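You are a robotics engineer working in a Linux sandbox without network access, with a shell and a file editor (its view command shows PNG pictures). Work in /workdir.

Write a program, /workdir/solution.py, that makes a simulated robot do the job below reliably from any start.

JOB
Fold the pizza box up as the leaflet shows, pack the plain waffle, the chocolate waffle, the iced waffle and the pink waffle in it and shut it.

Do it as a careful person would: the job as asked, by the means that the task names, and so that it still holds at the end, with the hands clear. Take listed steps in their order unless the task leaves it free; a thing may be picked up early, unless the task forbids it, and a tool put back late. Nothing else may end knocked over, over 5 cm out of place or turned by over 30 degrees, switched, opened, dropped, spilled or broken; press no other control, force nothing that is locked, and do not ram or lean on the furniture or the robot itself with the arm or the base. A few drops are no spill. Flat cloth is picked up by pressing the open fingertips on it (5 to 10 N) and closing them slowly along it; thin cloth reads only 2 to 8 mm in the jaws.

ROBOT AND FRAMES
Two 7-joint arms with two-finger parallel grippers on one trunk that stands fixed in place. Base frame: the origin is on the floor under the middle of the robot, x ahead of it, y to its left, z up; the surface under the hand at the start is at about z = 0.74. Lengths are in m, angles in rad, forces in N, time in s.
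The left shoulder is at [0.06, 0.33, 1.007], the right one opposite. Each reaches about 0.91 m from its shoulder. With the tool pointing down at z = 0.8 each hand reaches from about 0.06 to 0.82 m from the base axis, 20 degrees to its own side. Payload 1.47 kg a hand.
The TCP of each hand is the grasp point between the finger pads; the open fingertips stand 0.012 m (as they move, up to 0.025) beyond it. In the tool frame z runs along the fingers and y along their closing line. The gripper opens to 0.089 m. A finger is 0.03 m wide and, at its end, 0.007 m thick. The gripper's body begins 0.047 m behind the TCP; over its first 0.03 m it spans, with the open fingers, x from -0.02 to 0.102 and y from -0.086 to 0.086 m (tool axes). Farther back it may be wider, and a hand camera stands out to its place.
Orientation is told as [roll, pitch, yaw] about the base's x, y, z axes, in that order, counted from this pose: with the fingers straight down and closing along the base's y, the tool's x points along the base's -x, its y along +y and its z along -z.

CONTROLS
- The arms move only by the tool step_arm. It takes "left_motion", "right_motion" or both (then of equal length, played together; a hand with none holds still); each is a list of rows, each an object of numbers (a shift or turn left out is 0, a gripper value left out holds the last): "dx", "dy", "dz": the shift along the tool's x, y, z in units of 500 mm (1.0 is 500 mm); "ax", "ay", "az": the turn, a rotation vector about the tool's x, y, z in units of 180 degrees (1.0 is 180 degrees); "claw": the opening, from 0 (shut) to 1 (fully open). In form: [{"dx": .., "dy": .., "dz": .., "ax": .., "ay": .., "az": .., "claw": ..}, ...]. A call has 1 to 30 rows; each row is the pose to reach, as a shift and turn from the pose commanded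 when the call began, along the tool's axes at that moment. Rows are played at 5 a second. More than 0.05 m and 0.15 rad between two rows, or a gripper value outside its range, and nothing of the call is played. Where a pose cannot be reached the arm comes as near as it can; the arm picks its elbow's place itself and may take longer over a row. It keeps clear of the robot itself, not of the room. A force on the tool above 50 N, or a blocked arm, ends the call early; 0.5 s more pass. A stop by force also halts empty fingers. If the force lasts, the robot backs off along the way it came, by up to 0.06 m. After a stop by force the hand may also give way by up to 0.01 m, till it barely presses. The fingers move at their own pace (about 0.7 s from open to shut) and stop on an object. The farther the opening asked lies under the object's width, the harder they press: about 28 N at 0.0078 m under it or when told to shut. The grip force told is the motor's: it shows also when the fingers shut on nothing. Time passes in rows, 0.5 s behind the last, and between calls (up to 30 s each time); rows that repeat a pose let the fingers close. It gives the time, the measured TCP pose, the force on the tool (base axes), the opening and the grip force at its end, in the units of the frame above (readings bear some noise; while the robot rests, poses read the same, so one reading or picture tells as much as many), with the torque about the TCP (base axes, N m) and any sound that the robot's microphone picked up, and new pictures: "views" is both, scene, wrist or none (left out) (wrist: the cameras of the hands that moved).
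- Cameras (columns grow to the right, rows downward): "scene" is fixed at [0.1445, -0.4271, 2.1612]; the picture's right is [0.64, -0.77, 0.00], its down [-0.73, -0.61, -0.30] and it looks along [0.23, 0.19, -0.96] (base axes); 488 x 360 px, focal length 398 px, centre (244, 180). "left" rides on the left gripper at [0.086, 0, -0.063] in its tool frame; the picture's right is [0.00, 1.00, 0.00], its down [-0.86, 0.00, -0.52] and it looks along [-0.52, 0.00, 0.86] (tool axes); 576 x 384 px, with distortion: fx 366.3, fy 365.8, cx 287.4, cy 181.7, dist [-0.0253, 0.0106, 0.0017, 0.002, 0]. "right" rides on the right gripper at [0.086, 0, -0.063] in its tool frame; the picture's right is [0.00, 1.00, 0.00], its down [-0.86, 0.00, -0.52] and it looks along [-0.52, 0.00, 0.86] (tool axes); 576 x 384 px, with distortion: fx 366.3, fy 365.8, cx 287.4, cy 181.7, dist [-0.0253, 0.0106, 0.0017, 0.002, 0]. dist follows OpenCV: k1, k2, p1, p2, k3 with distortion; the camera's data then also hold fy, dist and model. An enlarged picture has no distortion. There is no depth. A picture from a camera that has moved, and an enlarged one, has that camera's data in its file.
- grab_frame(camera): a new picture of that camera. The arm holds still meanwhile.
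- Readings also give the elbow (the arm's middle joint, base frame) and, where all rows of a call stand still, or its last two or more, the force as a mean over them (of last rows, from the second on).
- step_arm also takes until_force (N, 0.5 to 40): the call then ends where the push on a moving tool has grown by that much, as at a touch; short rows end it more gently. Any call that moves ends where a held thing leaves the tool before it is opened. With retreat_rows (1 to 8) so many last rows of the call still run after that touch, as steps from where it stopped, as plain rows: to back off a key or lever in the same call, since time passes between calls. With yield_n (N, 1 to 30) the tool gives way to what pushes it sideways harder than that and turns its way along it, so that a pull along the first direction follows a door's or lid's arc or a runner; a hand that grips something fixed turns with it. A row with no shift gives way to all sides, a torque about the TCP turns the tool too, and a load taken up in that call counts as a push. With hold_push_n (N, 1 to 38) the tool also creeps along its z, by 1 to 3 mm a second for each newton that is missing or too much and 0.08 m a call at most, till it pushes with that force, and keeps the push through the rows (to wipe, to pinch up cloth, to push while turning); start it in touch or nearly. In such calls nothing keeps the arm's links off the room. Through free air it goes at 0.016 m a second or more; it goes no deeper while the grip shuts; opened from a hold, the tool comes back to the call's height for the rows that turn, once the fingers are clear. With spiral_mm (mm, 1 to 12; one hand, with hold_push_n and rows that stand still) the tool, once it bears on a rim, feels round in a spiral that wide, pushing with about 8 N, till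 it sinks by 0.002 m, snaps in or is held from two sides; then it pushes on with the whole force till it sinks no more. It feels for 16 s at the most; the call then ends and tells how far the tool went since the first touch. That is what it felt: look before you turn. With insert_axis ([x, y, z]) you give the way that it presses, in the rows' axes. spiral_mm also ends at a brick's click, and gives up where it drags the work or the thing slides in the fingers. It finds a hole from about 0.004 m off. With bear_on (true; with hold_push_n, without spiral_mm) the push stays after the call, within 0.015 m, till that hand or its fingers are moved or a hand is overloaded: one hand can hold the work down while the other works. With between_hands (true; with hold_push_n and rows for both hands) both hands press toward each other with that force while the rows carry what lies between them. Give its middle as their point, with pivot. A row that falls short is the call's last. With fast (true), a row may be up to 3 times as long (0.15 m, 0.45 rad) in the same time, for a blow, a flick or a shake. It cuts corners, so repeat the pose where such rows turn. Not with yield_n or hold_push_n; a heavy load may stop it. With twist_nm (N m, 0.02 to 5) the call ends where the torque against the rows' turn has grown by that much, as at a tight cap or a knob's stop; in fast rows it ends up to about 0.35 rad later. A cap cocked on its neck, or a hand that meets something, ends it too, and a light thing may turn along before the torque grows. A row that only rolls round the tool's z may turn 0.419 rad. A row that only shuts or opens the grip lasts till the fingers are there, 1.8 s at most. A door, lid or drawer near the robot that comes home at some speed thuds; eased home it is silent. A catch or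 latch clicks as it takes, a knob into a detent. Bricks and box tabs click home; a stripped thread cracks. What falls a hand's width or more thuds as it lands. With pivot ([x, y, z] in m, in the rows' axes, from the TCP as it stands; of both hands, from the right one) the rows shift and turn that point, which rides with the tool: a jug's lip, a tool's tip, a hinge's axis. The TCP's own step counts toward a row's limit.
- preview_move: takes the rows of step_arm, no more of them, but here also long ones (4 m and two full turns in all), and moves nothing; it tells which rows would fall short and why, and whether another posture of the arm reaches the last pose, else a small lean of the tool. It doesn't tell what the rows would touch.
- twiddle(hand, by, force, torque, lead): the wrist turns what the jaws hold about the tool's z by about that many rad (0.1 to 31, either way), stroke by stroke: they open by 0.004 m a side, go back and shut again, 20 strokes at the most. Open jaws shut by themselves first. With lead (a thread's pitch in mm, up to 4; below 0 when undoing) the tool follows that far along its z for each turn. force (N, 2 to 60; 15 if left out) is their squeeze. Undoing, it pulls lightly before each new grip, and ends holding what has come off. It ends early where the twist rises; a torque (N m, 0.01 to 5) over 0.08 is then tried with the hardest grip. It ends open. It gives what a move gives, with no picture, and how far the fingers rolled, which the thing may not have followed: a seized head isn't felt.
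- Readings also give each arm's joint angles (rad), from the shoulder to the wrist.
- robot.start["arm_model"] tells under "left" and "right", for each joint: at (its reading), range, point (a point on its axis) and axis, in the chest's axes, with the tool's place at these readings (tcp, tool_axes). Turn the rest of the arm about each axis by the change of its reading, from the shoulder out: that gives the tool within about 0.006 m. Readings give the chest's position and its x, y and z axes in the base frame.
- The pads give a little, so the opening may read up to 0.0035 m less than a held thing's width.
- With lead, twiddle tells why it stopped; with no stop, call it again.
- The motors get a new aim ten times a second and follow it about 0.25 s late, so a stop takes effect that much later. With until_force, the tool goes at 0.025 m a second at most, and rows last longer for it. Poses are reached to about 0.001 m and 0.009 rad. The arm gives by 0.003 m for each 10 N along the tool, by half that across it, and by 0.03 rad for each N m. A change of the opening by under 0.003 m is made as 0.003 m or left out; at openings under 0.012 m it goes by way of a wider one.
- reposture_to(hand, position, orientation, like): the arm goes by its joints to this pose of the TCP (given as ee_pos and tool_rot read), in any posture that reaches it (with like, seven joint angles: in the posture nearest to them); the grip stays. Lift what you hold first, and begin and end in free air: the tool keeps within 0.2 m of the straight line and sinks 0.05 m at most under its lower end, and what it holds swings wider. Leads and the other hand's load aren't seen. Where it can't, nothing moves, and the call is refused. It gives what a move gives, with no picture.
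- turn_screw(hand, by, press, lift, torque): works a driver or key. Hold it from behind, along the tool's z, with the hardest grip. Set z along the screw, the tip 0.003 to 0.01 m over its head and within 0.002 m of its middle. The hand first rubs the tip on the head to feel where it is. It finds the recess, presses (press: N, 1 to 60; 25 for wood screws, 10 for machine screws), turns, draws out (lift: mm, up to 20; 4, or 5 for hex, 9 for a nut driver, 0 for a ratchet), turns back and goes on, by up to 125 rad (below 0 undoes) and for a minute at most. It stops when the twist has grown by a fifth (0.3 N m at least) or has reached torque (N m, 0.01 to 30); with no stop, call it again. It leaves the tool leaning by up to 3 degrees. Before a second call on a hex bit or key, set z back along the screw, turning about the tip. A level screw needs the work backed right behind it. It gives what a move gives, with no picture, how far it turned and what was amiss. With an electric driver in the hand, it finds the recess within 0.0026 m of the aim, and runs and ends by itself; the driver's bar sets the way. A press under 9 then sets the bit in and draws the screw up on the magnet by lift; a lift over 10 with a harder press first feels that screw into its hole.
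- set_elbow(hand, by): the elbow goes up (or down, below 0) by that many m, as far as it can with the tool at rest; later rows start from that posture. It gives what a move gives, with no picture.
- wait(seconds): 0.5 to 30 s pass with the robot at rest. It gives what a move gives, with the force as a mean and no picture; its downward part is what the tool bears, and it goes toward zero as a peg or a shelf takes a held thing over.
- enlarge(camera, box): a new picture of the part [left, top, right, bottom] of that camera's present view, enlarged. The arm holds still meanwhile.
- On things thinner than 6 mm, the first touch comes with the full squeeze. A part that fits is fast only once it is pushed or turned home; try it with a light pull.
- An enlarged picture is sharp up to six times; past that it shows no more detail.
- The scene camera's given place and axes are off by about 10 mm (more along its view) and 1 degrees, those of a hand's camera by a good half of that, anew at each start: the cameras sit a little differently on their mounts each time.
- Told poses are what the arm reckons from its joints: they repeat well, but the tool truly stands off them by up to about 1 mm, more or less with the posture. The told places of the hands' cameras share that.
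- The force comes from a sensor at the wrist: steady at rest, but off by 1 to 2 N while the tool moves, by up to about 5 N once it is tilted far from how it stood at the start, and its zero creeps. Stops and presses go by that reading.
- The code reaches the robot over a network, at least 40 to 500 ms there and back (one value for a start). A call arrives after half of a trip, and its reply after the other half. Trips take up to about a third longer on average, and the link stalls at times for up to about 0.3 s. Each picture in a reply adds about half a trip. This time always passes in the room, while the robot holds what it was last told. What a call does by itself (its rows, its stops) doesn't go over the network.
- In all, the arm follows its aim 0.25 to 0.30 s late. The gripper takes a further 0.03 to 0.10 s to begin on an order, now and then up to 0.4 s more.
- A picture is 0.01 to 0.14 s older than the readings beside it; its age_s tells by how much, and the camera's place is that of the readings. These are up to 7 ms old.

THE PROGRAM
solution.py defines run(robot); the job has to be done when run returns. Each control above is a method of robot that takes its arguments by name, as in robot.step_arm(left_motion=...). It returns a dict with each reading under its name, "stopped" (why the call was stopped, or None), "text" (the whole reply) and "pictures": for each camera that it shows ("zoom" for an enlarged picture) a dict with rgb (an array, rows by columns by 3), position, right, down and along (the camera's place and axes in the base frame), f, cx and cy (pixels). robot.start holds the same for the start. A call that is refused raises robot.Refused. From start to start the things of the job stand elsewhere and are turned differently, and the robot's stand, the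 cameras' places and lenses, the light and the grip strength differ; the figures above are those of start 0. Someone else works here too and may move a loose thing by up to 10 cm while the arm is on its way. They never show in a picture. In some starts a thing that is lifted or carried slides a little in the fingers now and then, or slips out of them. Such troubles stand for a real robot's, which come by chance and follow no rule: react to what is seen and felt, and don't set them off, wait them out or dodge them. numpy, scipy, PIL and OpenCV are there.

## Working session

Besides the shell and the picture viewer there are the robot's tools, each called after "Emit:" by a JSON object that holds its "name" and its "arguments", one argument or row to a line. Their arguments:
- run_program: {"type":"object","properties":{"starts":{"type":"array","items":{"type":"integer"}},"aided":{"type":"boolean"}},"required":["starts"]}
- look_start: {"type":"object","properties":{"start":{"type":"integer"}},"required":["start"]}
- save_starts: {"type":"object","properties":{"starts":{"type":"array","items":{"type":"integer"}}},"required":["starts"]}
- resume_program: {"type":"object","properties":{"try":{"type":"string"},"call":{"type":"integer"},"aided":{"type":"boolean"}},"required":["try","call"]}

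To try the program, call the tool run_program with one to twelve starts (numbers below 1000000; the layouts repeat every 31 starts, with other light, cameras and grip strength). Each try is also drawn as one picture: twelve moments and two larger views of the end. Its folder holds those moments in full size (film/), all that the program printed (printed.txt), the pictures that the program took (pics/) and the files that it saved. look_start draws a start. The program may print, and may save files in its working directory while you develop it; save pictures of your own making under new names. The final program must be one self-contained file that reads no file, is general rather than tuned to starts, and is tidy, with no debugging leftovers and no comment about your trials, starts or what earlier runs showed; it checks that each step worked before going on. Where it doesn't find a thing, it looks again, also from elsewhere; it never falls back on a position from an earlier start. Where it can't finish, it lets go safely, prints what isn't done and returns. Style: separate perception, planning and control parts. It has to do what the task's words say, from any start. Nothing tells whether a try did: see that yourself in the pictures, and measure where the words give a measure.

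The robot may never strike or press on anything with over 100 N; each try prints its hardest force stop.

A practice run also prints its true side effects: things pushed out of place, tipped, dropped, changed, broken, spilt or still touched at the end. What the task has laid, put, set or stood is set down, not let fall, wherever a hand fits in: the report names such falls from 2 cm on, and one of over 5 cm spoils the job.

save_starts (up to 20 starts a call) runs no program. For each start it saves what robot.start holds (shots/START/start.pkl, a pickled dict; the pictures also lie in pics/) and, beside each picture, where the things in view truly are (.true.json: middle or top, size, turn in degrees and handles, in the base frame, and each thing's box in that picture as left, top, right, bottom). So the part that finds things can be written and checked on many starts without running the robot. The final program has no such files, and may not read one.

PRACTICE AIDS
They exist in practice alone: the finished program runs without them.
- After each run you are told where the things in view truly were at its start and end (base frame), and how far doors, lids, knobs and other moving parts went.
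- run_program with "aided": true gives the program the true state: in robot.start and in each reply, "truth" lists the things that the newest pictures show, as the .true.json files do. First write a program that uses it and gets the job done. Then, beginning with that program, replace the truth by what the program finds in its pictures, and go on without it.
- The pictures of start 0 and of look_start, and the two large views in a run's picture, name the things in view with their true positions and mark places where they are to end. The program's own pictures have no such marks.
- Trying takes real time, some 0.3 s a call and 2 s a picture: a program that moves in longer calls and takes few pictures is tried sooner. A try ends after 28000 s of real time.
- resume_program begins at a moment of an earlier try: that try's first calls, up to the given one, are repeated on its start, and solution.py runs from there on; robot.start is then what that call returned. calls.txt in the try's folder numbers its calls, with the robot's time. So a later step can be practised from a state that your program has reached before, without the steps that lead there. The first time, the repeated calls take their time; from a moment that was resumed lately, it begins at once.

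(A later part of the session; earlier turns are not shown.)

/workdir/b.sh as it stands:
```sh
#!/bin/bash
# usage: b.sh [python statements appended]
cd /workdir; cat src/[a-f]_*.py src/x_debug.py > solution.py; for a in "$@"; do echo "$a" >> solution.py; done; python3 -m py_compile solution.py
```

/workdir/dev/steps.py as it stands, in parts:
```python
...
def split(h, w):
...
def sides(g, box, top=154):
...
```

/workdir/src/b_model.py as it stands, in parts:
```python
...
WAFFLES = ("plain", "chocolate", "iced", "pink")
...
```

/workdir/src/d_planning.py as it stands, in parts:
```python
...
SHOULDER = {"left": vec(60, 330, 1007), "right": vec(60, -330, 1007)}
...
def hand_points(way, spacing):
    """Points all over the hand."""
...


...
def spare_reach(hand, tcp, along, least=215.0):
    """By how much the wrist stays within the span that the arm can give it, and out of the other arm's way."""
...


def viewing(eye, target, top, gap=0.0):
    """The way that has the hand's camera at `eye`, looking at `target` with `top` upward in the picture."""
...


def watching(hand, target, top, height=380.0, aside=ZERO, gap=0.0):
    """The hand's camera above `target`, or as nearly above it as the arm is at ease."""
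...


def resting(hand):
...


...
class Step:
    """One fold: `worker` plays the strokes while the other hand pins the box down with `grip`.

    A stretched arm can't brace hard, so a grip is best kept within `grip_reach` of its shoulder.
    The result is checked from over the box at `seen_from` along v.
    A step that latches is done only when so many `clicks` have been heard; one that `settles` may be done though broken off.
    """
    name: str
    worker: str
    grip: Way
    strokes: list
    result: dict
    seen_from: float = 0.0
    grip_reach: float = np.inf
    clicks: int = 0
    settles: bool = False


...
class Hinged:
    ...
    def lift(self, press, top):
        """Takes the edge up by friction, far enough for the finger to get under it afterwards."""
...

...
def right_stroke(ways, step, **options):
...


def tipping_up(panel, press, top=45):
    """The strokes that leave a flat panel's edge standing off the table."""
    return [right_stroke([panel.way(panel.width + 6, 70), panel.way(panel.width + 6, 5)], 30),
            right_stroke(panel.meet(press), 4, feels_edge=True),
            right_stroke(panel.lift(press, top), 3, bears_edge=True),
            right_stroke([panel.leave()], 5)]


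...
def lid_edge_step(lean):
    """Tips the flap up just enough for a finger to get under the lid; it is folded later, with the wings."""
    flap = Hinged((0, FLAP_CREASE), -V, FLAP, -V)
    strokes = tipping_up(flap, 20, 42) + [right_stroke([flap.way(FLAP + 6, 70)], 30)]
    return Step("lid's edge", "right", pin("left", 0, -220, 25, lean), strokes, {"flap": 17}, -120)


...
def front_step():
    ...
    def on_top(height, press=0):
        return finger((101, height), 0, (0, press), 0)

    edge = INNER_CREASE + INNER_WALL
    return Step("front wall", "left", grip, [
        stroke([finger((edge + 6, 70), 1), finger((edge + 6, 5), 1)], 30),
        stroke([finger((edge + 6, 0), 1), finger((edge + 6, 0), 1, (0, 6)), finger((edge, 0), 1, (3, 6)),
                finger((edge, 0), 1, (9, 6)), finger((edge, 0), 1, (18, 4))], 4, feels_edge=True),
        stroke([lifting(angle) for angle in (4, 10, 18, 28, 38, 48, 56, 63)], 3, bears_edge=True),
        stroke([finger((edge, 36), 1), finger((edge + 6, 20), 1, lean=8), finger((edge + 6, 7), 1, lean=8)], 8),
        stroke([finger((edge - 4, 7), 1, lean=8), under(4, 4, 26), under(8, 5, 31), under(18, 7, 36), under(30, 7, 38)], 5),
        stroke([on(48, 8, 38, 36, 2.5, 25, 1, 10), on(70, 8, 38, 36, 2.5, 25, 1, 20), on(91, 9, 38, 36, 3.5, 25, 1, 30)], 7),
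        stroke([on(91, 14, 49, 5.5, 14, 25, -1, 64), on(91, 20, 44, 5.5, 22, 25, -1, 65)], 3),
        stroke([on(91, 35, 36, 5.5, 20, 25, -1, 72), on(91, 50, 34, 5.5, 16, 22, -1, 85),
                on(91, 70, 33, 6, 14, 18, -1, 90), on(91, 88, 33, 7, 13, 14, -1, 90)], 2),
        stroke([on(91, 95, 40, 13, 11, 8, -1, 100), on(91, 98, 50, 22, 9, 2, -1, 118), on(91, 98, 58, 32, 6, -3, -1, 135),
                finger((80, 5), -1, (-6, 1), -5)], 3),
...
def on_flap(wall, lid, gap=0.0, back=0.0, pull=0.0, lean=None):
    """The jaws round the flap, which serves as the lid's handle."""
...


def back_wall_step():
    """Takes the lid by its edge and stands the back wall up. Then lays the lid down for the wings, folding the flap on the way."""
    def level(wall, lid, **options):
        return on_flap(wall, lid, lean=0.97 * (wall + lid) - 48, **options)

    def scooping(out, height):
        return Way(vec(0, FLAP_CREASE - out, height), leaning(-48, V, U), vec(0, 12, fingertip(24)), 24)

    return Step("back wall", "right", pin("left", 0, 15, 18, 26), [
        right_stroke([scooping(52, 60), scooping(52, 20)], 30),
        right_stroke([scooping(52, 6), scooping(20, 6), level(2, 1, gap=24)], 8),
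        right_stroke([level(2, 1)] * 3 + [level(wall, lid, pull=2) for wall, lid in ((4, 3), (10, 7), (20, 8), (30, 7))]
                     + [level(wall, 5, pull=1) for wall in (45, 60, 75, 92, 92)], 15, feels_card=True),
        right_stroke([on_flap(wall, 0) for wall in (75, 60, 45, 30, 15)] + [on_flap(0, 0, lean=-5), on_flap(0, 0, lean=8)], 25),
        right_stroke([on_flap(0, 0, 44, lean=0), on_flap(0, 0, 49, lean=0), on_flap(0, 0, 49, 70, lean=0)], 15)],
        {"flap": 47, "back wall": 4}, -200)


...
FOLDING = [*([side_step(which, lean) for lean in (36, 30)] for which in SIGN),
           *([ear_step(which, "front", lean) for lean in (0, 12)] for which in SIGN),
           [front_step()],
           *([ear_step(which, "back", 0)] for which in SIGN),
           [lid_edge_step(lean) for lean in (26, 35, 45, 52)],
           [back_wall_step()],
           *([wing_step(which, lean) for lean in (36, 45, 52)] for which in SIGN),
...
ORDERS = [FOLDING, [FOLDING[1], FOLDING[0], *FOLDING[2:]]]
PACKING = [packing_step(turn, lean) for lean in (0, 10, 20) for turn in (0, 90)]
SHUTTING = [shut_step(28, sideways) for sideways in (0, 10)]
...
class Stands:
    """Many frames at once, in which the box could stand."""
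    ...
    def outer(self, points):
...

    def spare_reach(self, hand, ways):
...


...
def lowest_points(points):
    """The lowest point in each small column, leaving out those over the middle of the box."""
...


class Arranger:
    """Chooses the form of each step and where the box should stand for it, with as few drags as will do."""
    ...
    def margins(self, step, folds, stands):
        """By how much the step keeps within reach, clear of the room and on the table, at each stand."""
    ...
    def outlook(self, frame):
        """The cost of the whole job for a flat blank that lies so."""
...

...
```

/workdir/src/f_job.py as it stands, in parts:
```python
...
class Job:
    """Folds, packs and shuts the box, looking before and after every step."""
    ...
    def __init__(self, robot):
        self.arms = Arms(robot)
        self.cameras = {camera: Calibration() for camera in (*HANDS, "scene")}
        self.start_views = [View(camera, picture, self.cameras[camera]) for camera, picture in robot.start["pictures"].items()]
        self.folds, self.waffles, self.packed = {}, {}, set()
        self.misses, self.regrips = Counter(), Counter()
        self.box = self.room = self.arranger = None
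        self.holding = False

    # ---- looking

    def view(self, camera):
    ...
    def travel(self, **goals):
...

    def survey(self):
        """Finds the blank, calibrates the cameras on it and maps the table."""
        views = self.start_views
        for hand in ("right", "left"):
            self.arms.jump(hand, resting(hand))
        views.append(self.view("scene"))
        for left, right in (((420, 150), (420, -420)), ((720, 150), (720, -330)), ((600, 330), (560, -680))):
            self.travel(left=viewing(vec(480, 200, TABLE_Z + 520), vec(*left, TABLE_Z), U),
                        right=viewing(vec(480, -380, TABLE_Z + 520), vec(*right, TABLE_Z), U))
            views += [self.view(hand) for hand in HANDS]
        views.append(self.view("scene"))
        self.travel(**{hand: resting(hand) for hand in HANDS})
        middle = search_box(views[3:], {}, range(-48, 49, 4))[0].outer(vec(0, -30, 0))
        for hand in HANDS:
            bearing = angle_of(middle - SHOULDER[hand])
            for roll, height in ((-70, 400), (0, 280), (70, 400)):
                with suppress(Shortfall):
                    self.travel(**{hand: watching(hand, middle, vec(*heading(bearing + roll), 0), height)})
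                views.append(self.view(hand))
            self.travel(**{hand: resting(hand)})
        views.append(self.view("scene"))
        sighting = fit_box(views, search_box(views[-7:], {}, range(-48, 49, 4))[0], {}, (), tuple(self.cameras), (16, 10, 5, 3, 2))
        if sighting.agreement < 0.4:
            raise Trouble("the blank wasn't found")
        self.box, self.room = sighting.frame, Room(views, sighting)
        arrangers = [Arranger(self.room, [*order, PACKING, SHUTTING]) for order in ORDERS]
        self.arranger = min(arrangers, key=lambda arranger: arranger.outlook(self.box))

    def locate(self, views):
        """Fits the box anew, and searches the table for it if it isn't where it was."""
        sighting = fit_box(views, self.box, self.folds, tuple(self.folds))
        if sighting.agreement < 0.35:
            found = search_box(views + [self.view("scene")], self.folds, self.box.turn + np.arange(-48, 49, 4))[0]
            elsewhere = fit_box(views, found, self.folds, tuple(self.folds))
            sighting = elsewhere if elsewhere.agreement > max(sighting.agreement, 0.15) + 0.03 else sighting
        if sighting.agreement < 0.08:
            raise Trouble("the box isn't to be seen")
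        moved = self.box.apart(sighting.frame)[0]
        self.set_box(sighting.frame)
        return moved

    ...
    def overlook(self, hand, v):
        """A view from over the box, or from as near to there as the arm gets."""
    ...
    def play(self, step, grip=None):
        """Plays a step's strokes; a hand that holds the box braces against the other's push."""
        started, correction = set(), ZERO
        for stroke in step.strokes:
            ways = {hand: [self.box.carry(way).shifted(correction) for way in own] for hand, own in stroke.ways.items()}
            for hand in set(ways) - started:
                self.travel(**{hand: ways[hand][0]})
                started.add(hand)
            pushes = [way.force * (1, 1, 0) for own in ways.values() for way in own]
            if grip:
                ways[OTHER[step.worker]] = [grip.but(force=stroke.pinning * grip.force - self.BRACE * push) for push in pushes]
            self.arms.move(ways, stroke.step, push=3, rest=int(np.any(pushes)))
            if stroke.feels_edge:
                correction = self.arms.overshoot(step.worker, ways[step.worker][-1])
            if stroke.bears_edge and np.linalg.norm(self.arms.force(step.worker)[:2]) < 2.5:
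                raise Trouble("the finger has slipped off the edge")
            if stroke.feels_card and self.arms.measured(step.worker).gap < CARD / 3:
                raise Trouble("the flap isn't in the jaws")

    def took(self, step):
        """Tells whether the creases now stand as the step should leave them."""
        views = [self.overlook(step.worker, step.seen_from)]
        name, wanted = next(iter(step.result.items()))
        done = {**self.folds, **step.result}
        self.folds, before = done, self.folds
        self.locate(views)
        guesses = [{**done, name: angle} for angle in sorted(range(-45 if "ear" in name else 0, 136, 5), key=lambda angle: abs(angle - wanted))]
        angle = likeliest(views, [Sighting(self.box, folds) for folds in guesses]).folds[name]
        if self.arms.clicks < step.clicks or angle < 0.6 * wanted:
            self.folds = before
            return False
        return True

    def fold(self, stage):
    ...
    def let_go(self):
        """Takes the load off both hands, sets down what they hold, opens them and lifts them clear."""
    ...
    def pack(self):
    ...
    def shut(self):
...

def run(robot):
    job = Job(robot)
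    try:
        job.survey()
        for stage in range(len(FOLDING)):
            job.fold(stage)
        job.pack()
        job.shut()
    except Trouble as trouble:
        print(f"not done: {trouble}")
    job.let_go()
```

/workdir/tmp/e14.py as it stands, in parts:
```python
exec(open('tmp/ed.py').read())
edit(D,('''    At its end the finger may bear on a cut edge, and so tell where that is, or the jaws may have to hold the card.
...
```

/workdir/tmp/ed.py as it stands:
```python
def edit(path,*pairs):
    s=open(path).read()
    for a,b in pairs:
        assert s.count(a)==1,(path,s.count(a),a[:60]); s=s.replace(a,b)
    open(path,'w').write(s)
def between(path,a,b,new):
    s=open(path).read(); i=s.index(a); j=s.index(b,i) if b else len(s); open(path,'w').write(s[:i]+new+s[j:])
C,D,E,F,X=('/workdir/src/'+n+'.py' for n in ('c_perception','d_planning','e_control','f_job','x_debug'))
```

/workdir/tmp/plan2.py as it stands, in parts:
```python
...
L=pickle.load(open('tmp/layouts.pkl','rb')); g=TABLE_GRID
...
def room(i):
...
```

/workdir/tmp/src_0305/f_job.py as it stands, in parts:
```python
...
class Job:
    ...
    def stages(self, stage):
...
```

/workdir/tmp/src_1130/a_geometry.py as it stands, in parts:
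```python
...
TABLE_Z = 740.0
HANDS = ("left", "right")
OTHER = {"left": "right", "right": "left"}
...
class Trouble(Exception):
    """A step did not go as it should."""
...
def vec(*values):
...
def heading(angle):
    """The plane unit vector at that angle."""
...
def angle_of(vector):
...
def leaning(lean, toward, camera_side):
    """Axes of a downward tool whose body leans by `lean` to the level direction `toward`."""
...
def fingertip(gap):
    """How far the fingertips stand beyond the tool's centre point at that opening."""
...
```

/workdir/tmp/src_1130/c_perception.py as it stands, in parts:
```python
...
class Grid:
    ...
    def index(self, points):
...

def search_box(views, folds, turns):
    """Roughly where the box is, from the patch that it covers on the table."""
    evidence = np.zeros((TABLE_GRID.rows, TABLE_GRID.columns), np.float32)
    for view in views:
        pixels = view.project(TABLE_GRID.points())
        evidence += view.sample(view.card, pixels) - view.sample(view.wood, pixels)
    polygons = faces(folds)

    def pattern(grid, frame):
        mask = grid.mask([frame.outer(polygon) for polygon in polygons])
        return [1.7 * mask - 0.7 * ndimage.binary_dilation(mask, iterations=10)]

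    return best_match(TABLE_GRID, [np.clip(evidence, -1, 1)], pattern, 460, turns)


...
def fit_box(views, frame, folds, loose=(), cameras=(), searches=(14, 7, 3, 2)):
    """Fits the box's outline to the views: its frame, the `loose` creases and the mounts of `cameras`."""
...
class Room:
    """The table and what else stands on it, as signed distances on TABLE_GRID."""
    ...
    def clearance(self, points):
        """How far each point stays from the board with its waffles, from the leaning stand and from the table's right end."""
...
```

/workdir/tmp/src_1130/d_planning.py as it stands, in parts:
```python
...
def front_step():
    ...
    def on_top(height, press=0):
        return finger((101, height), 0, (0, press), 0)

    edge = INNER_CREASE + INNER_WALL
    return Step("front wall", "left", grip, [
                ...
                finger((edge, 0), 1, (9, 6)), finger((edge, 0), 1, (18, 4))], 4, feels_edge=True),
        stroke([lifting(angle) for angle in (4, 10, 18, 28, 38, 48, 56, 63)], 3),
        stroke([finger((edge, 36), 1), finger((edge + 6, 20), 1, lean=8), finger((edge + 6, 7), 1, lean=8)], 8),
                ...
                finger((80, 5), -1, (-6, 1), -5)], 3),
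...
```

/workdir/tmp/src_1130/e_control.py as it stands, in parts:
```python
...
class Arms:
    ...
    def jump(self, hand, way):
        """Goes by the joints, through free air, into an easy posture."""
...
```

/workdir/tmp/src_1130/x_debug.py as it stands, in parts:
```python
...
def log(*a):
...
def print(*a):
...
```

```bash
cd /workdir; cat > tmp/m15.py <<'E'
src=open('tmp/plan2.py').read().split('for i in map')[0]; exec(src)
for i in map(int,sys.argv[1:]):
    r=room(i); A=Arranger(r,[*ORDERS[0],PACKING,SHUTTING])
    print(i,'edge',L[i]['edge'],'end',r.right_end,'board',r.board)
    for s in (7,8,11,13):
        step=A.stages[s][0]; folds=A.folds[s]; st=A.stands
        m=A.margins(step,folds,st); k=int(np.argmax(m)); f=st.frames[k]; one=Stands([f])
        ways={hand:[w for q in step.strokes for w in q.ways.get(hand,())] for hand in HANDS}
        ways[OTHER[step.worker]]+=[step.grip] if step.grip else []
        print(' ',step.name,round(m[k]),f,{h:round(float(one.spare_reach(h,ways[h])[0]-10)) for h in HANDS if ways[h]})
        for h in HANDS:
            sp=[float(one.spare_reach(h,[w])[0]-10) for w in ways[h]]; cl=[float(r.clearance(one.outer(lowest_points(hand_points(w,200)))).min()) if len(lowest_points(hand_points(w,200))) else 99 for w in ways[h]]
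            if s==8: print('    ',h,np.round(sp).astype(int).tolist(),np.round(cl).astype(int).tolist())
E
python3 tmp/m15.py 15 6 26 3
```

```text
15 edge [np.float64(416.0), np.float64(416.0)] end -646.0 board Frame(x=658.0, y=191.0, turn=91.0)
  lid's edge 30 Frame(x=np.float64(533.0), y=np.int64(-60), turn=np.int64(-14)) {'left': 37, 'right': 95}
  back wall -17 Frame(x=np.float64(501.0), y=np.int64(0), turn=np.int64(-21)) {'left': 175, 'right': -9}
     left [175] [28]
     right [28, 30, 32, 19, 11, 11, 11, 11, 3, -2, 18, 52, 120, 193, 97, -9, -9, 108, 192, 133, 63, 12, 5, 28, 12, 12, 27] [-17, -17, -17, 13, 28, 28, 28, 28, 42, 88, 152, 215, 322, 292, 286, 268, 268, 281, 297, 326, 267, 191, 208, 246, 235, 226, 226]
  lid 29 Frame(x=np.float64(517.0), y=np.int64(-60), turn=np.int64(-14)) {'left': 149, 'right': 31}
  shut -4 Frame(x=np.float64(501.0), y=np.int64(-20), turn=np.int64(-21)) {'left': 80, 'right': 9}
6 edge [np.float64(416.0), np.float64(412.0)] end -910.0 board Frame(x=611.0, y=111.0, turn=-58.0)
  lid's edge -6 Frame(x=np.float64(501.0), y=np.int64(-140), turn=np.int64(-14)) {'left': -6, 'right': 100}
  back wall 41 Frame(x=np.float64(533.0), y=np.int64(-200), turn=np.int64(-21)) {'left': 43, 'right': 82}
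     left [43] [57]
     right [193, 192, 191, 194, 183, 183, 183, 183, 172, 150, 138, 138, 155, 194, 155, 82, 82, 165, 190, 150, 125, 117, 105, 95, 100, 100, 111] [47, 47, 47, 77, 92, 92, 92, 92, 106, 152, 216, 279, 386, 349, 286, 268, 268, 297, 353, 390, 331, 255, 272, 310, 299, 290, 290]
  lid 56 Frame(x=np.float64(549.0), y=np.int64(-220), turn=np.int64(0)) {'left': 56, 'right': 83}
  shut -4 Frame(x=np.float64(501.0), y=np.int64(-140), turn=np.int64(-28)) {'left': 2, 'right': 4}
26 edge [np.float64(372.0), np.float64(368.0)] end -770.0 board Frame(x=504.0, y=152.0, turn=-13.0)
  lid's edge 16 Frame(x=np.float64(489.0), y=np.int64(-120), turn=np.int64(-14)) {'left': 17, 'right': 80}
  back wall 8 Frame(x=np.float64(553.0), y=np.int64(-160), turn=np.int64(-35)) {'left': 21, 'right': 8}
     left [21] [67]
     right [62, 63, 65, 49, 39, 39, 39, 39, 30, 19, 29, 55, 111, 193, 124, 23, 23, 135, 193, 120, 59, 18, 8, 23, 13, 13, 27] [14, 14, 14, 40, 53, 53, 53, 53, 66, 106, 162, 217, 295, 348, 289, 246, 246, 301, 352, 299, 252, 196, 212, 235, 224, 224, 224]
  lid 50 Frame(x=np.float64(505.0), y=np.int64(-160), turn=np.int64(-14)) {'left': 104, 'right': 98}
  shut -3 Frame(x=np.float64(457.0), y=np.int64(-140), turn=np.int64(-21)) {'left': 18, 'right': 2}
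3 edge [np.float64(416.0), np.float64(416.0)] end -950.0 board Frame(x=624.0, y=114.0, turn=36.0)
  lid's edge -4 Frame(x=np.float64(517.0), y=np.int64(-140), turn=np.int64(-21)) {'left': -4, 'right': 65}
  back wall 45 Frame(x=np.float64(533.0), y=np.int64(-200), turn=np.int64(-14)) {'left': 57, 'right': 97}
     left [57] [74]
     right [135, 134, 133, 154, 166, 166, 166, 166, 177, 202, 185, 178, 183, 198, 157, 97, 97, 165, 201, 174, 161, 163, 150, 134, 143, 143, 152] [68, 68, 68, 99, 114, 114, 114, 114, 129, 177, 243, 309, 376, 329, 286, 268, 268, 281, 333, 367, 362, 284, 302, 334, 328, 316, 316]
  lid 56 Frame(x=np.float64(549.0), y=np.int64(-220), turn=np.int64(0)) {'left': 56, 'right': 83}
  shut -2 Frame(x=np.float64(501.0), y=np.int64(-140), turn=np.int64(-28)) {'left': 2, 'right': 4}
```

```bash
cd /workdir; for f in runs/0[5-8]*_start*/log.txt; do awk -v f=$f '/  play /{step=$2" "$3} /^== 12/{step="pack"} /left the tool|!!/{print f, step, substr($0,1,110)}' $f; done | grep -v ' pack ' | awk '{ $1=substr($1,6,13); print}' | sed 's/#[0-9]* note://' | awk '{k=$2" "$3" "$4" "$5" "$6" "$7" "$8" "$9" "$10" "$11; c[k]++; e[k]=e[k]" "$1} END{for(k in c) print c[k],k,"|",substr(e[k],length(e[k])-45)}' | sort -rn | head -40; grep -h '^== 8' runs/08[56]*/log.txt | awk '{print $6}' | sort | uniq -c
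```

```text
26 near wing !! trying again: a move fell short: stopped | 6/lo 074_start6/lo 074_start6/lo 076_start1049
24 stopped in row 5 (right hand): the held thing left | 1112 086_start1122 086_start1122 086_start1124
14 near side !! trying again: a move fell short: stopped | 9/lo 068_start9/lo 068_start9/lo 076_start1050
10 near front !! trying again: a move fell short: out | 1026 076_start1026 076_start1026 076_start1026
7 stopped in row 6 (right hand): the held thing left | 1050 085_start1102 085_start1103 085_start1111
7 near wing !! not done: the near wing won't fold | 21/l 068_start6/lo 074_start5/lo 074_start6/lo
6 front wall !! trying again: a move was stopped in | 1062 078_start1063 078_start1064 078_start1071
6 far wing !! trying again: the box isn't to be | 1057 078_start1057 078_start1057 078_start1057
5 note: ['stopped in row 3 (left hand): the held thing | 21/l 060_start21/l 061_start21/l 061_start21/l
5 front wall !! trying again: the front wall has slipped | 21/l 074_start21/l 074_start21/l 074_start6/lo
4 near side stopped in row 5 (right hand): the held | 9/lo 067_start6/lo 067_start9/lo 068_start9/lo
4 front wall !! trying again: the edge of the front | 9/lo 068_start9/lo 068_start9/lo 068_start9/lo
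3 front wall !! not done: the front wall won't fold |  068_start9/lo 074_start21/l 078_start1062
2 near side !! not done: the near side won't fold |  067_start6/lo 067_start9/lo
2 front wall !! trying again: a move fell short: stopped |  074_start21/l 076_start1045
2 far front !! trying again: a pose is out of |  078_start1081 078_start1081
2 far front !! trying again: a move fell short: stopped |  074_start0/lo 074_start0/lo
1 stopped in row 7 (right hand): the held thing left |  065_start9/lo
1 shut form !! not done: the lid won't shut  |  074_start9/lo
1 note: ['stopped in row 5 (left hand): the held thing |  060_start21/l
1 near side stopped in row 6 (right hand): the held |  074_start9/lo
1 near side !! trying again: the edge of the near |  068_start6/lo
1 near side !! trying again: a move was stopped in |  078_start1071
1 near front !! not done: the near front ear won't |  074_start27/l
1 near front !! not done: the far front ear won't |  076_start1026
1 lid form !! trying again: a pose is out of |  078_start1059
1 lid form !! not done: the lid won't fold  |  076_start1045
1 lid form !! not done: the box isn't to be |  078_start1059
1 far wing !! not done: the lid won't fold  |  078_start1057
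1 !! not done: a move fell short: out of reach |  067_start0/lo
      5 FL=36
     16 FL=37
      1 FL=38
      2 WT=81
```

```bash
cd /workdir; grep -n -B3 -A3 'left the tool' runs/086_start1122/log.txt | cut -c1-180 | head -30
```

```text
4-== 0 call 35 t=58 
5-  slide [ 653.9 -243.6   -3.3] [ 553.  -320.    -3.3] press
6-  #40 press right 20 -> 19.8 dz -1.5 [-3.2 -0.7 21.7]
7:   #44 note: stopped in row 5 (right hand): the held thing left the tool; the commanded pose is now the measured one
8-  #48 fit right [ 563.9 -308.4   -1. ] agr 0.92 err [-1.1 -0.4  0. ]
9-  slide [ 563.9 -308.4   -1. ] [ 553. -280.   -1.] press
10-  #53 press right 20 -> 18.8 dz -1.4 [-2.4 -0.8 20. ]
11:   #57 note: stopped in row 5 (right hand): the held thing left the tool; the commanded pose is now the measured one
12-  #61 fit right [ 553.3 -285.5   -0.7] agr 0.82 err [-0.7 -0.5  0.3]
13-  #63 fit right [ 553.2 -285.6   -0.7] agr 0.77 err [-0.8 -0.6  0.3]
14-  #67 press left 28 -> 28.4 dz -0.6 [-1.1  2.  28.3]
--
163-  #362 fit right [ 502.9 -160.8   -7.6] agr 0.75 err [-0.8 -2.   0.4]
164-  #364 spot chocolate [535. 116. 300.] 8.0 in box [ -4.9 278.7] err [-0.9  0.5  0. ] [0.535, 0.115, 0.757] 0
165-  take chocolate 0 1 False [-44.  -38.5   0. ]
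166:   #367 note: stopped in row 3 (left hand): the held thing left the tool; the commanded pose is now the measured one
167-   drift 0
168-   gap 47.0 0.0479 2.2
169-  #372 fit right [ 503.  -160.8   -7.6] agr 0.63 err [-0.7 -1.9  0.4]
```

```bash
cd /workdir; cat > tmp/e15.py <<'E'
exec(open('tmp/ed.py').read())
edit(D,
('def back_wall_step():','def back_wall_step(lean):'),
('return on_flap(wall, lid, lean=0.97 * (wall + lid) - 48, **options)','return on_flap(wall, lid, lean=np.interp(wall + lid, (0, 97), (-lean, 38)), **options)'),
('leaning(-48, V, U), vec(0, 12, fingertip(24)), 24)','leaning(-lean, V, U), vec(0, 12, fingertip(24)), 24)'),
('           [back_wall_step()],','           [back_wall_step(lean) for lean in (48, 40)],'),
('{"flap": 47, "back wall": 4}, -200)','{"flap": 47, "back wall": 4}, -200, settles=True)'),
('strokes, {"flap": 17}, -120)','strokes, {"flap": 18}, None)'),
('    The result is checked from over the box at `seen_from` along v.','    The result is checked from over the box at `seen_from` along v; without that, the strokes have checked it by feel.'),
)
edit(F,
('''        views = [self.overlook(step.worker, step.seen_from)]
        name, wanted = next(iter(step.result.items()))
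        done = {**self.folds, **step.result}
        self.folds, before = done, self.folds
        self.locate(views)
''','''        name, wanted = next(iter(step.result.items()))
        done = {**self.folds, **step.result}
        self.folds, before = done, self.folds
        if step.seen_from is None:
            return True
        views = [self.overlook(step.worker, step.seen_from)]
        self.locate(views)
'''))
E
python3 tmp/e15.py; python3 tmp/plan2.py 15 26 27 17 1 | cut -c1-220; ./b.sh "RESUME='/workdir/runs/086_start1130/state_7.pkl'; UNTIL=8; VERBOSE=True; FOLDING[8][:]=[back_wall_step(40)]"
```

```text
15 7s [43.3, 43.3] ->(533,-180,4) 9 28 45 12' 16 27 45 ->(517,-60,7) 16 ->(549,-40,-28) -5' ->(533,-40,0) 11 24 24 24 ->(533,-20,-21) -4 | [5.5, 0.0] 0s
26 7s [18.6, 18.6] ->(553,-260,16) 18 ->(505,-260,-7) 16 30 ->(489,-260,21) 37' 15 36 31 ->(489,-120,-21) 8 8' ->(537,-120,0) 5 ->(521,-160,-28) 12' 26 19''' 14' | [5.6, 1.3] 0s
27 7s [31.8, 21.0] ->(393,-240,7) 15 ->F(537,-220,0) 3 5 ->(441,-300,21) 25' 9 5 ->F(345,-120,35) 13 13 13' 7 ->F(377,-160,14) 12' 28 18'''' 12 | [5.5, 100.0] 0s
17 7s [27.9, 21.6] ->(365,-220,-21) 28 ->F(493,-380,35) 4 ->F(413,-180,-7) 17' 24' 16 ->F(365,80,7) 17 17 24 13 ->(333,100,35) 6 ->(413,-120,-7) 28 64 34 19 | [5.5, 0.0] 0s
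1 8s [25.6, 21.5] ->(397,-260,14) 16 ->F(541,-220,0) 1 ->(509,-240,0) 12 ->(477,-260,14) 14' 19 3 ->F(349,-100,35) 21 21 13' 6 ->F(397,-100,7) 16 17 17 17 | [5.5, 0.0] 0s
```

Emit:
{"name": "resume_program", "arguments": {
  "try": "086_start1130",
  "call": 182,
  "aided": true
}}

```text
start 1130: the program ran to its end; ended at 499 s after 53 calls; force stops 0; side effects: none; picture: runs/095_start1130/film.png
truly, at the start (base frame, m): pizza box middle [0.574, -0.201, 0.741], turned -173.0 degrees; plain waffle middle [0.57, 0.104, 0.757], turned -62.0 degrees; pizza box inside top [0.574, -0.203, 0.743], turned -173.0 degrees; chocolate waffle middle [0.533, 0.183, 0.757], turned -67.0 degrees; iced waffle middle [0.684, 0.156, 0.757], turned -69.0 degrees; pink waffle middle [0.647, 0.236, 0.757], turned -63.0 degrees; pizza box right front ear middle [0.434, -0.085, 0.741], turned to -0.0 degrees (shut 90.0, open 0.0); pizza box right side middle [0.449, -0.216, 0.741], turned to 0.0 degrees (shut 90.0, open 0.0); pizza box front wall middle [0.558, -0.071, 0.741], turned to -0.0 degrees (shut 90.0, open 0.0); pizza box wall top middle [0.555, -0.044, 0.741], turned to 0.0 degrees (shut 90.0, open 0.0); pizza box inner wall middle [0.552, -0.017, 0.741], turned to 0.0 degrees (shut 90.0, open 0.0); waffle board middle [0.608, 0.17, 0.744], turned -65.0 degrees; pizza box right back ear middle [0.465, -0.345, 0.741], turned to 0.0 degrees (shut 90.0, open 0.0); pizza box back wall middle [0.59, -0.331, 0.741], turned to -0.0 degrees (shut 90.0, open 0.0); pizza box left front ear middle [0.683, -0.054, 0.741], turned to -0.0 degrees (shut 90.0, open 0.0); pizza box left side middle [0.699, -0.186, 0.741], turned to 0.0 degrees (shut 90.0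, open 0.0)
truly, at the end (base frame, m): pizza box middle [0.468, -0.122, 0.741], turned -166.0 degrees; plain waffle middle [0.57, 0.104, 0.757], turned -62.0 degrees; pizza box inside top [0.468, -0.123, 0.743], turned -166.0 degrees; chocolate waffle middle [0.533, 0.183, 0.757], turned -67.0 degrees; iced waffle middle [0.684, 0.156, 0.757], turned -69.0 degrees; pink waffle middle [0.647, 0.236, 0.757], turned -63.0 degrees; pizza box wall top middle [0.442, -0.021, 0.79], turned to 85.9 degrees (shut 90.0, open 0.0); pizza box inner wall middle [0.443, -0.025, 0.766], turned to 93.2 degrees (shut 90.0, open 0.0); pizza box right side middle [0.37, -0.147, 0.766], turned to 90.2 degrees (shut 90.0, open 0.0); pizza box left side middle [0.566, -0.097, 0.766], turned to 89.8 degrees (shut 90.0, open 0.0); pizza box right front ear middle [0.373, -0.039, 0.765], turned to 89.6 degrees (shut 90.0, open 0.0); pizza box left front ear middle [0.513, -0.004, 0.766], turned to 89.6 degrees (shut 90.0, open 0.0); pizza box right back ear middle [0.421, -0.24, 0.765], turned to 90.8 degrees (shut 90.0, open 0.0); pizza box left back ear middle [0.566, -0.204, 0.766], turned to 88.2 degrees (shut 90.0, open 0.0); pizza box back wall middle [0.5, -0.248, 0.745], turned to 9.0 degrees (shut 90.0, open 0.0); pizza box lid flap middle [0.559, -0.477, 0.79], turned to 47.9 degrees (shut 90.0, open 0.0)
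truly, parts that move: pizza box right front ear turns from 90 (shut) to 0 (open) degrees: -0 at the start, -0 to 89.6 on the way, 89.6 at the end; pizza box right side turns from 90 (shut) to 0 (open) degrees: 0 at the start, 0 to 90.2 on the way, 90.2 at the end; pizza box front wall turns from 90 (shut) to 0 (open) degrees: -0 at the start, -0 to 89.4 on the way, 89.4 at the end; pizza box wall top turns from 90 (shut) to 0 (open) degrees: 0 at the start, 0 to 85.9 on the way, 85.9 at the end; pizza box inner wall turns from 90 (shut) to 0 (open) degrees: 0 at the start, 0 to 93.2 on the way, 93.2 at the end; pizza box right back ear turns from 90 (shut) to 0 (open) degrees: 0 at the start, 0 to 90.9 on the way, 90.8 at the end; pizza box back wall turns from 90 (shut) to 0 (open) degrees: -0 at the start, -0 to 89.9 on the way, 9 at the end; pizza box left front ear turns from 90 (shut) to 0 (open) degrees: -0 at the start, -0 to 89.6 on the way, 89.6 at the end
```

```bash
cd /workdir; sed -n 7,40p runs/095_start1130/log.txt | cut -c1-200; grep -h '^== 1[01] ' runs/08[56]*/log.txt | awk '{print $2,$6,$7,$8}' | sort | uniq -c | sort -rn | head; grep -h '^== 9 ' runs/08[56]*/log.txt | awk '{print $2,$6,$7,$8}' | sort | uniq -c | sort -rn | head
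```

```text
  play lid's edge form 1 margin [15.3]
    #202 [0. 0. 0.] [-0.  0.  0.] [-1.  3. 26.] [ 0.2  0.2 -0.2] 
    #204 [ -0. -20.   4.] [ -1. -19.   4.] [ 0. 15. 26.] [ 0.2  0.2 -0.2] 
    edge -0.1
    #206 [ -0. -21.   7.] [ -2. -17.  11.] [ 1. 14. 25.] [ 0.2  0.2 -0.2] FL=45
    #208 [0. 0. 0.] [-0.  0.  0.] [ 1. -0. 25.] [ 0.2  0.2 -0.2] FL=20
    #210 [0. 0. 0.] [-0.  1.  0.] [ 1.  1. 25.] [ 0.2  0.2 -0.2] FL=20
  took lid's edge True | FL=20
== 8 call 212 t=458 FL=20
  #214 fit right [ 467.8 -120.1   14.1] agr 0.66 err [-0.2 -0.   0.1]
  #218 press left 18 -> 18.5 dz -0.9 [ 0.   1.3 17.5]
  #219 fit right [ 467.7 -119.9   14.1] agr 0.55 err [-0.3  0.2  0.1]
  play back wall form 0 margin [12.]
    #222 [0. 0. 0.] [-0.  0.  1.] [ 0.  1. 18.] [ 0.3 -0.2 -0.1] FL=20
    #224 [0. 0. 0.] [-0. -0.  0.] [ 1.  1. 17.] [ 0.3 -0.2 -0.1] BW=2 LID=3 FL=24
    #227 [ 0. -0. -1.] [-1. -1. -9.] [ 0. -0. 21.] [ 0.8 -2.4 -0.1] BW=90 LID=7 FL=29
    #229 [0. 0. 0.] [ 0. -3.  1.] [ 1. -1. 17.] [-0.2 -2.1 -0.1] FL=96
    #231 [0. 0. 0.] [-0.  0.  0.] [ 1. -1. 17.] [-0.2 -2.1 -0.1] BW=9 LID=-2 FL=48
  #235 fit right [ 468.6 -122.4   14.4] agr 0.62 err [ 0.5 -0.5  0.4]
  took back wall True | BW=9 FL=48
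end 498.5 BW=9 FL=48
      5 11 BW=4 LID=-2 fW=99
      4 10 BW=4 nW=97 FL=48
      3 11 BW=3 fW=99 nW=97
      3 10 BW=5 LID=-2 nW=97
      3 10 BW=5 LID=-2 nW=96
      2 11 BW=5 LID=-2 fW=99
      2 10 BW=4 nW=96 FL=47
      2 10 BW=4 LID=-2 nW=97
      2 10 BW=3 nW=97 FL=48
      1 11 fW=99 nW=96 FL=47
      6 9 BW=7  
      5 9 BW=5  
      4 9 BW=3  
      3 9 BW=6  
      2 9 WT=81 IW=98 BW=6
      2 9 BW=4  
      2 9   
```

```bash
cd /workdir; grep -h -A3 'play front wall' runs/08[56]*/log.txt | grep -v -e edge -e play -e '^--' | awk 'NR%2==0' | cut -c1-70 | head -8; cat > tmp/e16.py <<'E'
exec(open('tmp/ed.py').read())
s=open(F).read()
a=s.index('    def survey(self):'); b=s.index('    def locate(self, views):')
s=s[:a]+'''    def scan(self, shift):
        """Views of the whole table, taken from `shift` farther to the left."""
        def looking(eye_y, target):
            return viewing(vec(480, eye_y + shift, TABLE_Z + 520), vec(*target, TABLE_Z), U)

        views = [self.view("scene")]
        for left, right in (((420, 150), (420, -420)), ((720, 150), (720, -330)), ((600, 330), (560, -680))):
            with suppress(Shortfall):
                self.travel(left=looking(200, left), right=looking(-380, right))
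            views += [self.view(hand) for hand in HANDS]
        views.append(self.view("scene"))
        self.travel(**{hand: resting(hand) for hand in HANDS})
        return views

    def circle(self, middle):
        """Views of that point from each hand, at several heights and turns of the wrist."""
        views = []
        for hand in HANDS:
            bearing = angle_of(middle - SHOULDER[hand])
            for roll, height in ((-70, 400), (0, 280), (70, 400)):
                with suppress(Shortfall):
                    self.travel(**{hand: watching(hand, middle, vec(*heading(bearing + roll), 0), height)})
                views.append(self.view(hand))
            self.travel(**{hand: resting(hand)})
        return views + [self.view("scene")]

    def survey(self):
        """Finds the blank, calibrates the cameras on it, maps the table and chooses the order of the two sides."""
        for hand in ("right", "left"):
            self.arms.jump(hand, resting(hand))
        for shift, least_agreement in ((0, 0.6), (-60, 0.5), (60, 0.4)):
            for calibration in self.cameras.values():
                calibration.mount = np.zeros(6)
            wide = self.scan(shift)
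            close = self.circle(search_box(wide, {}, 0).outer(-30 * V))
            views = ([] if shift else self.start_views) + wide + close
            sighting = fit_box(views, search_box(close, {}, 0), {}, (), tuple(self.cameras), (16, 10, 5, 3, 2))
            if sighting.agreement > least_agreement:
                break
        else:
            raise Trouble("the blank wasn't found")
        self.box, self.room = sighting.frame, Room(views, sighting)
        arrangers = [Arranger(self.room, [*order, PACKING, SHUTTING]) for order in ORDERS]
        self.arranger = min(arrangers, key=lambda arranger: arranger.outlook(self.box))

'''+s[b:]
a=s.index('def run(robot):')
s=s[:a].rstrip()+'''

    def undone(self):
        """What is left of the job, in words."""
        stages = (self.arranger.stages if self.arranger else FOLDING)[self.stages_done:len(FOLDING)]
        return ([f"the {forms[0].name} isn't folded" for forms in stages]
                + [f"the {name} waffle isn't packed" for name in WAFFLES if name not in self.packed]
                + ["the box isn't shut"])


def run(robot):
    job = Job(robot)
    try:
        job.survey()
        for stage in range(len(FOLDING)):
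            job.fold(stage)
            job.stages_done += 1
        job.pack()
        job.shut()
        print("done: the box is folded, packed and shut")
    except (Trouble, robot.Refused) as trouble:
        print(f"giving up, since {trouble}. Not done: {'; '.join(job.undone())}.")
    finally:
        job.let_go()
'''
open(F,'w').write(s)
edit(F,
('self.folds, self.box.turn + np.arange(-48, 49, 4))[0]','self.folds, self.box.turn)'),
('        self.holding = False\n\n    # ---- looking','        self.stages_done, self.holding = 0, False\n\n    # ---- looking'))
edit(C,
('def search_box(views, folds, turns):\n    """Roughly where the box is, from the patch that it covers on the table."""','def search_box(views, folds, turn):\n    """Roughly where the box is, from the patch that it covers on the table, if it is turned by about `turn`."""'),
('pattern, 460, turns)\n','pattern, 460, turn + np.arange(-48, 49, 4))[0]\n'))
E
python3 tmp/e16.py; grep -n 'search_box' src/*.py | cut -c1-150; python3 - <<'E'
import pickle
L=pickle.load(open('/workdir/tmp/layouts.pkl','rb')); print(sorted(round(L[i]['box'][2]) for i in range(31)))
E
awk 'length>120' src/[a-f]_*.py | wc -l
```

```text
    #171 [ 0. 14. 13.] [ 1.  9. 10.] [-2. -9. 32.] [-0.1 -1.   0.3] fB
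    #138 [-0. 14. 13.] [ 1.  9. 10.] [-1. -8. 30.] [-1.1 -1.3  0.5] fB
    #145 [ 0. 14. 13.] [-0. 10. 12.] [-1. -9. 33.] [-1.  -0.4  0.1] fF
    #158 [ 0. 14. 13.] [-1. 10. 13.] [-2. -8. 33.] [ 0.8 -1.8 -0.4] fB
    #167 [-0. 14. 13.] [-0.  4.  2.] [ -1. -10.  31.] [-0.1  1.1  0.1]
    #142 [ 0. 14. 13.] [ 1. 10. 12.] [-1. -9. 31.] [ 0.8 -0.9 -0.3] fB
    #139 [ 0. 14. 13.] [ 1. 10. 12.] [  0. -10.  31.] [ 0.4 -0.1 -0.1]
    #135 [ 0. 14. 13.] [ 0. 10. 14.] [-1. -9. 32.] [-1.   1.2 -0.2] fB
src/c_perception.py:142:def search_box(views, folds, turn):
src/f_job.py:65:            close = self.circle(search_box(wide, {}, 0).outer(-30 * V))
src/f_job.py:67:            sighting = fit_box(views, search_box(close, {}, 0), {}, (), tuple(self.cameras), (16, 10, 5, 3, 2))
src/f_job.py:80:            found = search_box(views + [self.view("scene")], self.folds, self.box.turn)
[-25, -25, -21, -16, -15, -14, -14, -13, -13, -12, -12, -7, -5, -5, -4, -3, 0, 0, 1, 2, 3, 3, 4, 5, 7, 7, 12, 14, 16, 20, 22]
88
```

```bash
cd /workdir; python3 - <<'E'
import re,glob,numpy as np,collections
D=collections.defaultdict(list)
for f in sorted(glob.glob('runs/08[0-9]_start*/log.txt')+glob.glob('runs/09*_start*/log.txt')):
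    L=open(f).read().splitlines()
    for i,l in enumerate(L):
        m=re.match(r'  play (.*) form',l)
        if m:
            for j in range(i+1,min(i+8,len(L)-1)):
                if L[j].startswith('    edge'):
                    g=re.findall(r'\[([^\]]*)\]',L[j+1])
                    if len(g)>=2:
                        ok=next((x.split('|')[0].split()[-1] for x in L[j:j+25] if x.startswith('  took')),'?')
                        D[m[1]].append((round(float(np.hypot(*np.array(g[1].split(),float)[:2])),1),f[5:18],ok,L[j].split()[-1]))
                    break
                if L[j].startswith('  took'): break
for k,v in D.items(): v.sort(); print(k,len(v),'median',v[len(v)//2][0],v[:6])
E
grep -l '#167 \[-0. 14. 13.\] \[-0.  4.  2.\]' runs/08[56]*/log.txt | head -1 | xargs grep -A14 'play front wall' | cut -c1-150
```

```text
front wall 26 median 9.1 [(4.0, '085_start1103', 'True', '0.4'), (5.0, '086_start1122', 'True', '-0.9'), (8.1, '086_start1119', 'True', '-0.3'), (8.1, '086_start1130', 'True', '-4.2'), (9.0, '085_start1108', 'True', '-4.3'), (9.0, '085_start1112', 'True', '0.1')]
far side 24 median 17.1 [(17.0, '085_start1098', 'True', '-1.1'), (17.0, '085_start1105', 'True', '0.1'), (17.0, '085_start1108', 'True', '-0.8'), (17.0, '085_start1112', 'True', '-0.0'), (17.0, '085_start1115', 'True', '0.5'), (17.0, '086_start1119', 'True', '0.1')]
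near side 26 median 15.0 [(0.0, '086_start1145', 'False', '-1.0'), (0.0, '086_start1145', 'False', '-1.6'), (5.0, '086_start1145', 'True', '-2.3'), (9.1, '086_start1137', 'True', '-1.0'), (12.0, '085_start1100', 'True', '0.7'), (12.0, '086_start1125', 'True', '-0.8')]
flap 24 median 17.3 [(16.0, '085_start1111', 'True', '0.1'), (16.1, '085_start1086', 'True', '-0.6'), (16.1, '085_start1103', 'True', '-0.4'), (16.1, '085_start1108', 'True', '0.1'), (16.1, '086_start1124', 'True', '0.1'), (16.3, '085_start1115', 'True', '-0.2')]
near wing 24 median 17.0 [(12.2, '085_start1098', 'True', '0.3'), (14.0, '085_start1100', 'True', '1.5'), (14.0, '085_start1111', 'True', '-0.1'), (14.0, '086_start1122', 'True', '-0.7'), (14.0, '086_start1141', 'True', '0.6'), (15.0, '085_start1103', 'True', '-0.1')]
far wing 24 median 18.0 [(17.0, '085_start1086', 'True', '0.9'), (18.0, '085_start1100', 'True', '-0.2'), (18.0, '085_start1103', 'True', '0.2'), (18.0, '085_start1104', 'True', '1.0'), (18.0, '085_start1105', 'True', '0.0'), (18.0, '085_start1107', 'True', '-1.2')]
lid's edge 2 median 17.3 [(17.1, '095_start1130', 'True', '-0.1'), (17.3, '093_start1130', 'True', '-1.0')]
  play front wall form 0 margin [17.]
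    #166 [-0. 18.  2.] [ 0. 18.  0.] [ -2. -11.  32.] [-0.1  1.1  0.1] fF=85 fB=-39 nB=-39
    edge 0.4
    #167 [-0. 14. 13.] [-0.  4.  2.] [ -1. -10.  31.] [-0.1  1.1  0.1] fF=85 fB=-39 nB=-39 WT=16 IW=50
    #169 [-0.  2. -2.] [-0.  2. -1.] [-1. -1. 31.] [-0.1  1.1  0.1] fF=85 fB=-39 nB=-39 FW=29 WT=12 IW=39
    #170 [0. 3. 2.] [0. 1. 2.] [ 0. -2. 30.] [-0.1  1.1  0.1] fB=-39 nB=-39 WT=11 IW=38
    #171 [ 0.  9. 20.] [-1.  6. 16.] [-1. -7. 31.] [-0.1  1.1  0.1] fF=100 nF=101 fB=-39 nB=-39 WT=28 IW=46
    #172 [-0.  0. 13.] [-1.  5. 19.] [ 1. -1. 29.] [-0.1  1.1  0.1] fF=97 nF=97 fB=-39 nB=-39 WT=64 IW=41
    #173 [ 0. -6.  1.] [-1. -2.  3.] [-1.  3. 31.] [-0.1  1.1  0.1] fB=-39 nB=-39 WT=97 IW=60
    #174 [ -0. -22.  -6.] [ -2. -13.  -1.] [ 0. 12. 23.] [-0.1  1.1  0.1] fB=-39 nB=-39 WT=72 IW=108
   #176 note: heard: click, click
    #176 [ 0.  0. 20.] [-1. -2. 18.] [ 0. -3. 29.] [0.5 1.9 0.1] fB=-39 nB=-39
   #180 note: left hand out of reach, approached as far as the arm can: row 17 (row 17: the arm is stretched; short by 0.006 m and 0.0 rad)
   #181 note: left hand out of reach, approached as far as the arm can: row 3 (row 3: the arm is stretched; short by 0.006 m and 0.0 rad)
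  #182 fit left [ 520.  -199.5   34.9] agr 0.74 err [-0.3 -0.5 -0.1]
```

```bash
cd /workdir; cat > tmp/e17.py <<'E'
exec(open('tmp/ed.py').read())
edit(D,
('def tipping_up(panel, press, top=45):','def tipping_up(panel, press, top=45, by_feel=False):'),
('right_stroke(panel.lift(press, top), 3, bears_edge=True)','right_stroke(panel.lift(press, top), 3, bears_edge=by_feel)'),
('tipping_up(flap, 20, 42) +','tipping_up(flap, 20, 42, by_feel=True) +'),
('48, 56, 63)], 3, bears_edge=True),','48, 56, 63)], 3),'))
edit(F,('[:2]) < 2.5:\n                raise Trouble("the finger has','[:2]) < 4:\n                raise Trouble("the finger has'))
E
python3 tmp/e17.py; cp -r src tmp/src_1215; ./b.sh; ls runs | sed 's/.*start//' | sort -n | uniq | tail -5 | tr '\n' ' '; python3 -c "print([1147+k for k in (0,2,4,7,10,11,12,15,26,27,17,1)])"
```

```text
1137 1140 1141 1144 1145 [1147, 1149, 1151, 1154, 1157, 1158, 1159, 1162, 1173, 1174, 1164, 1148]
```

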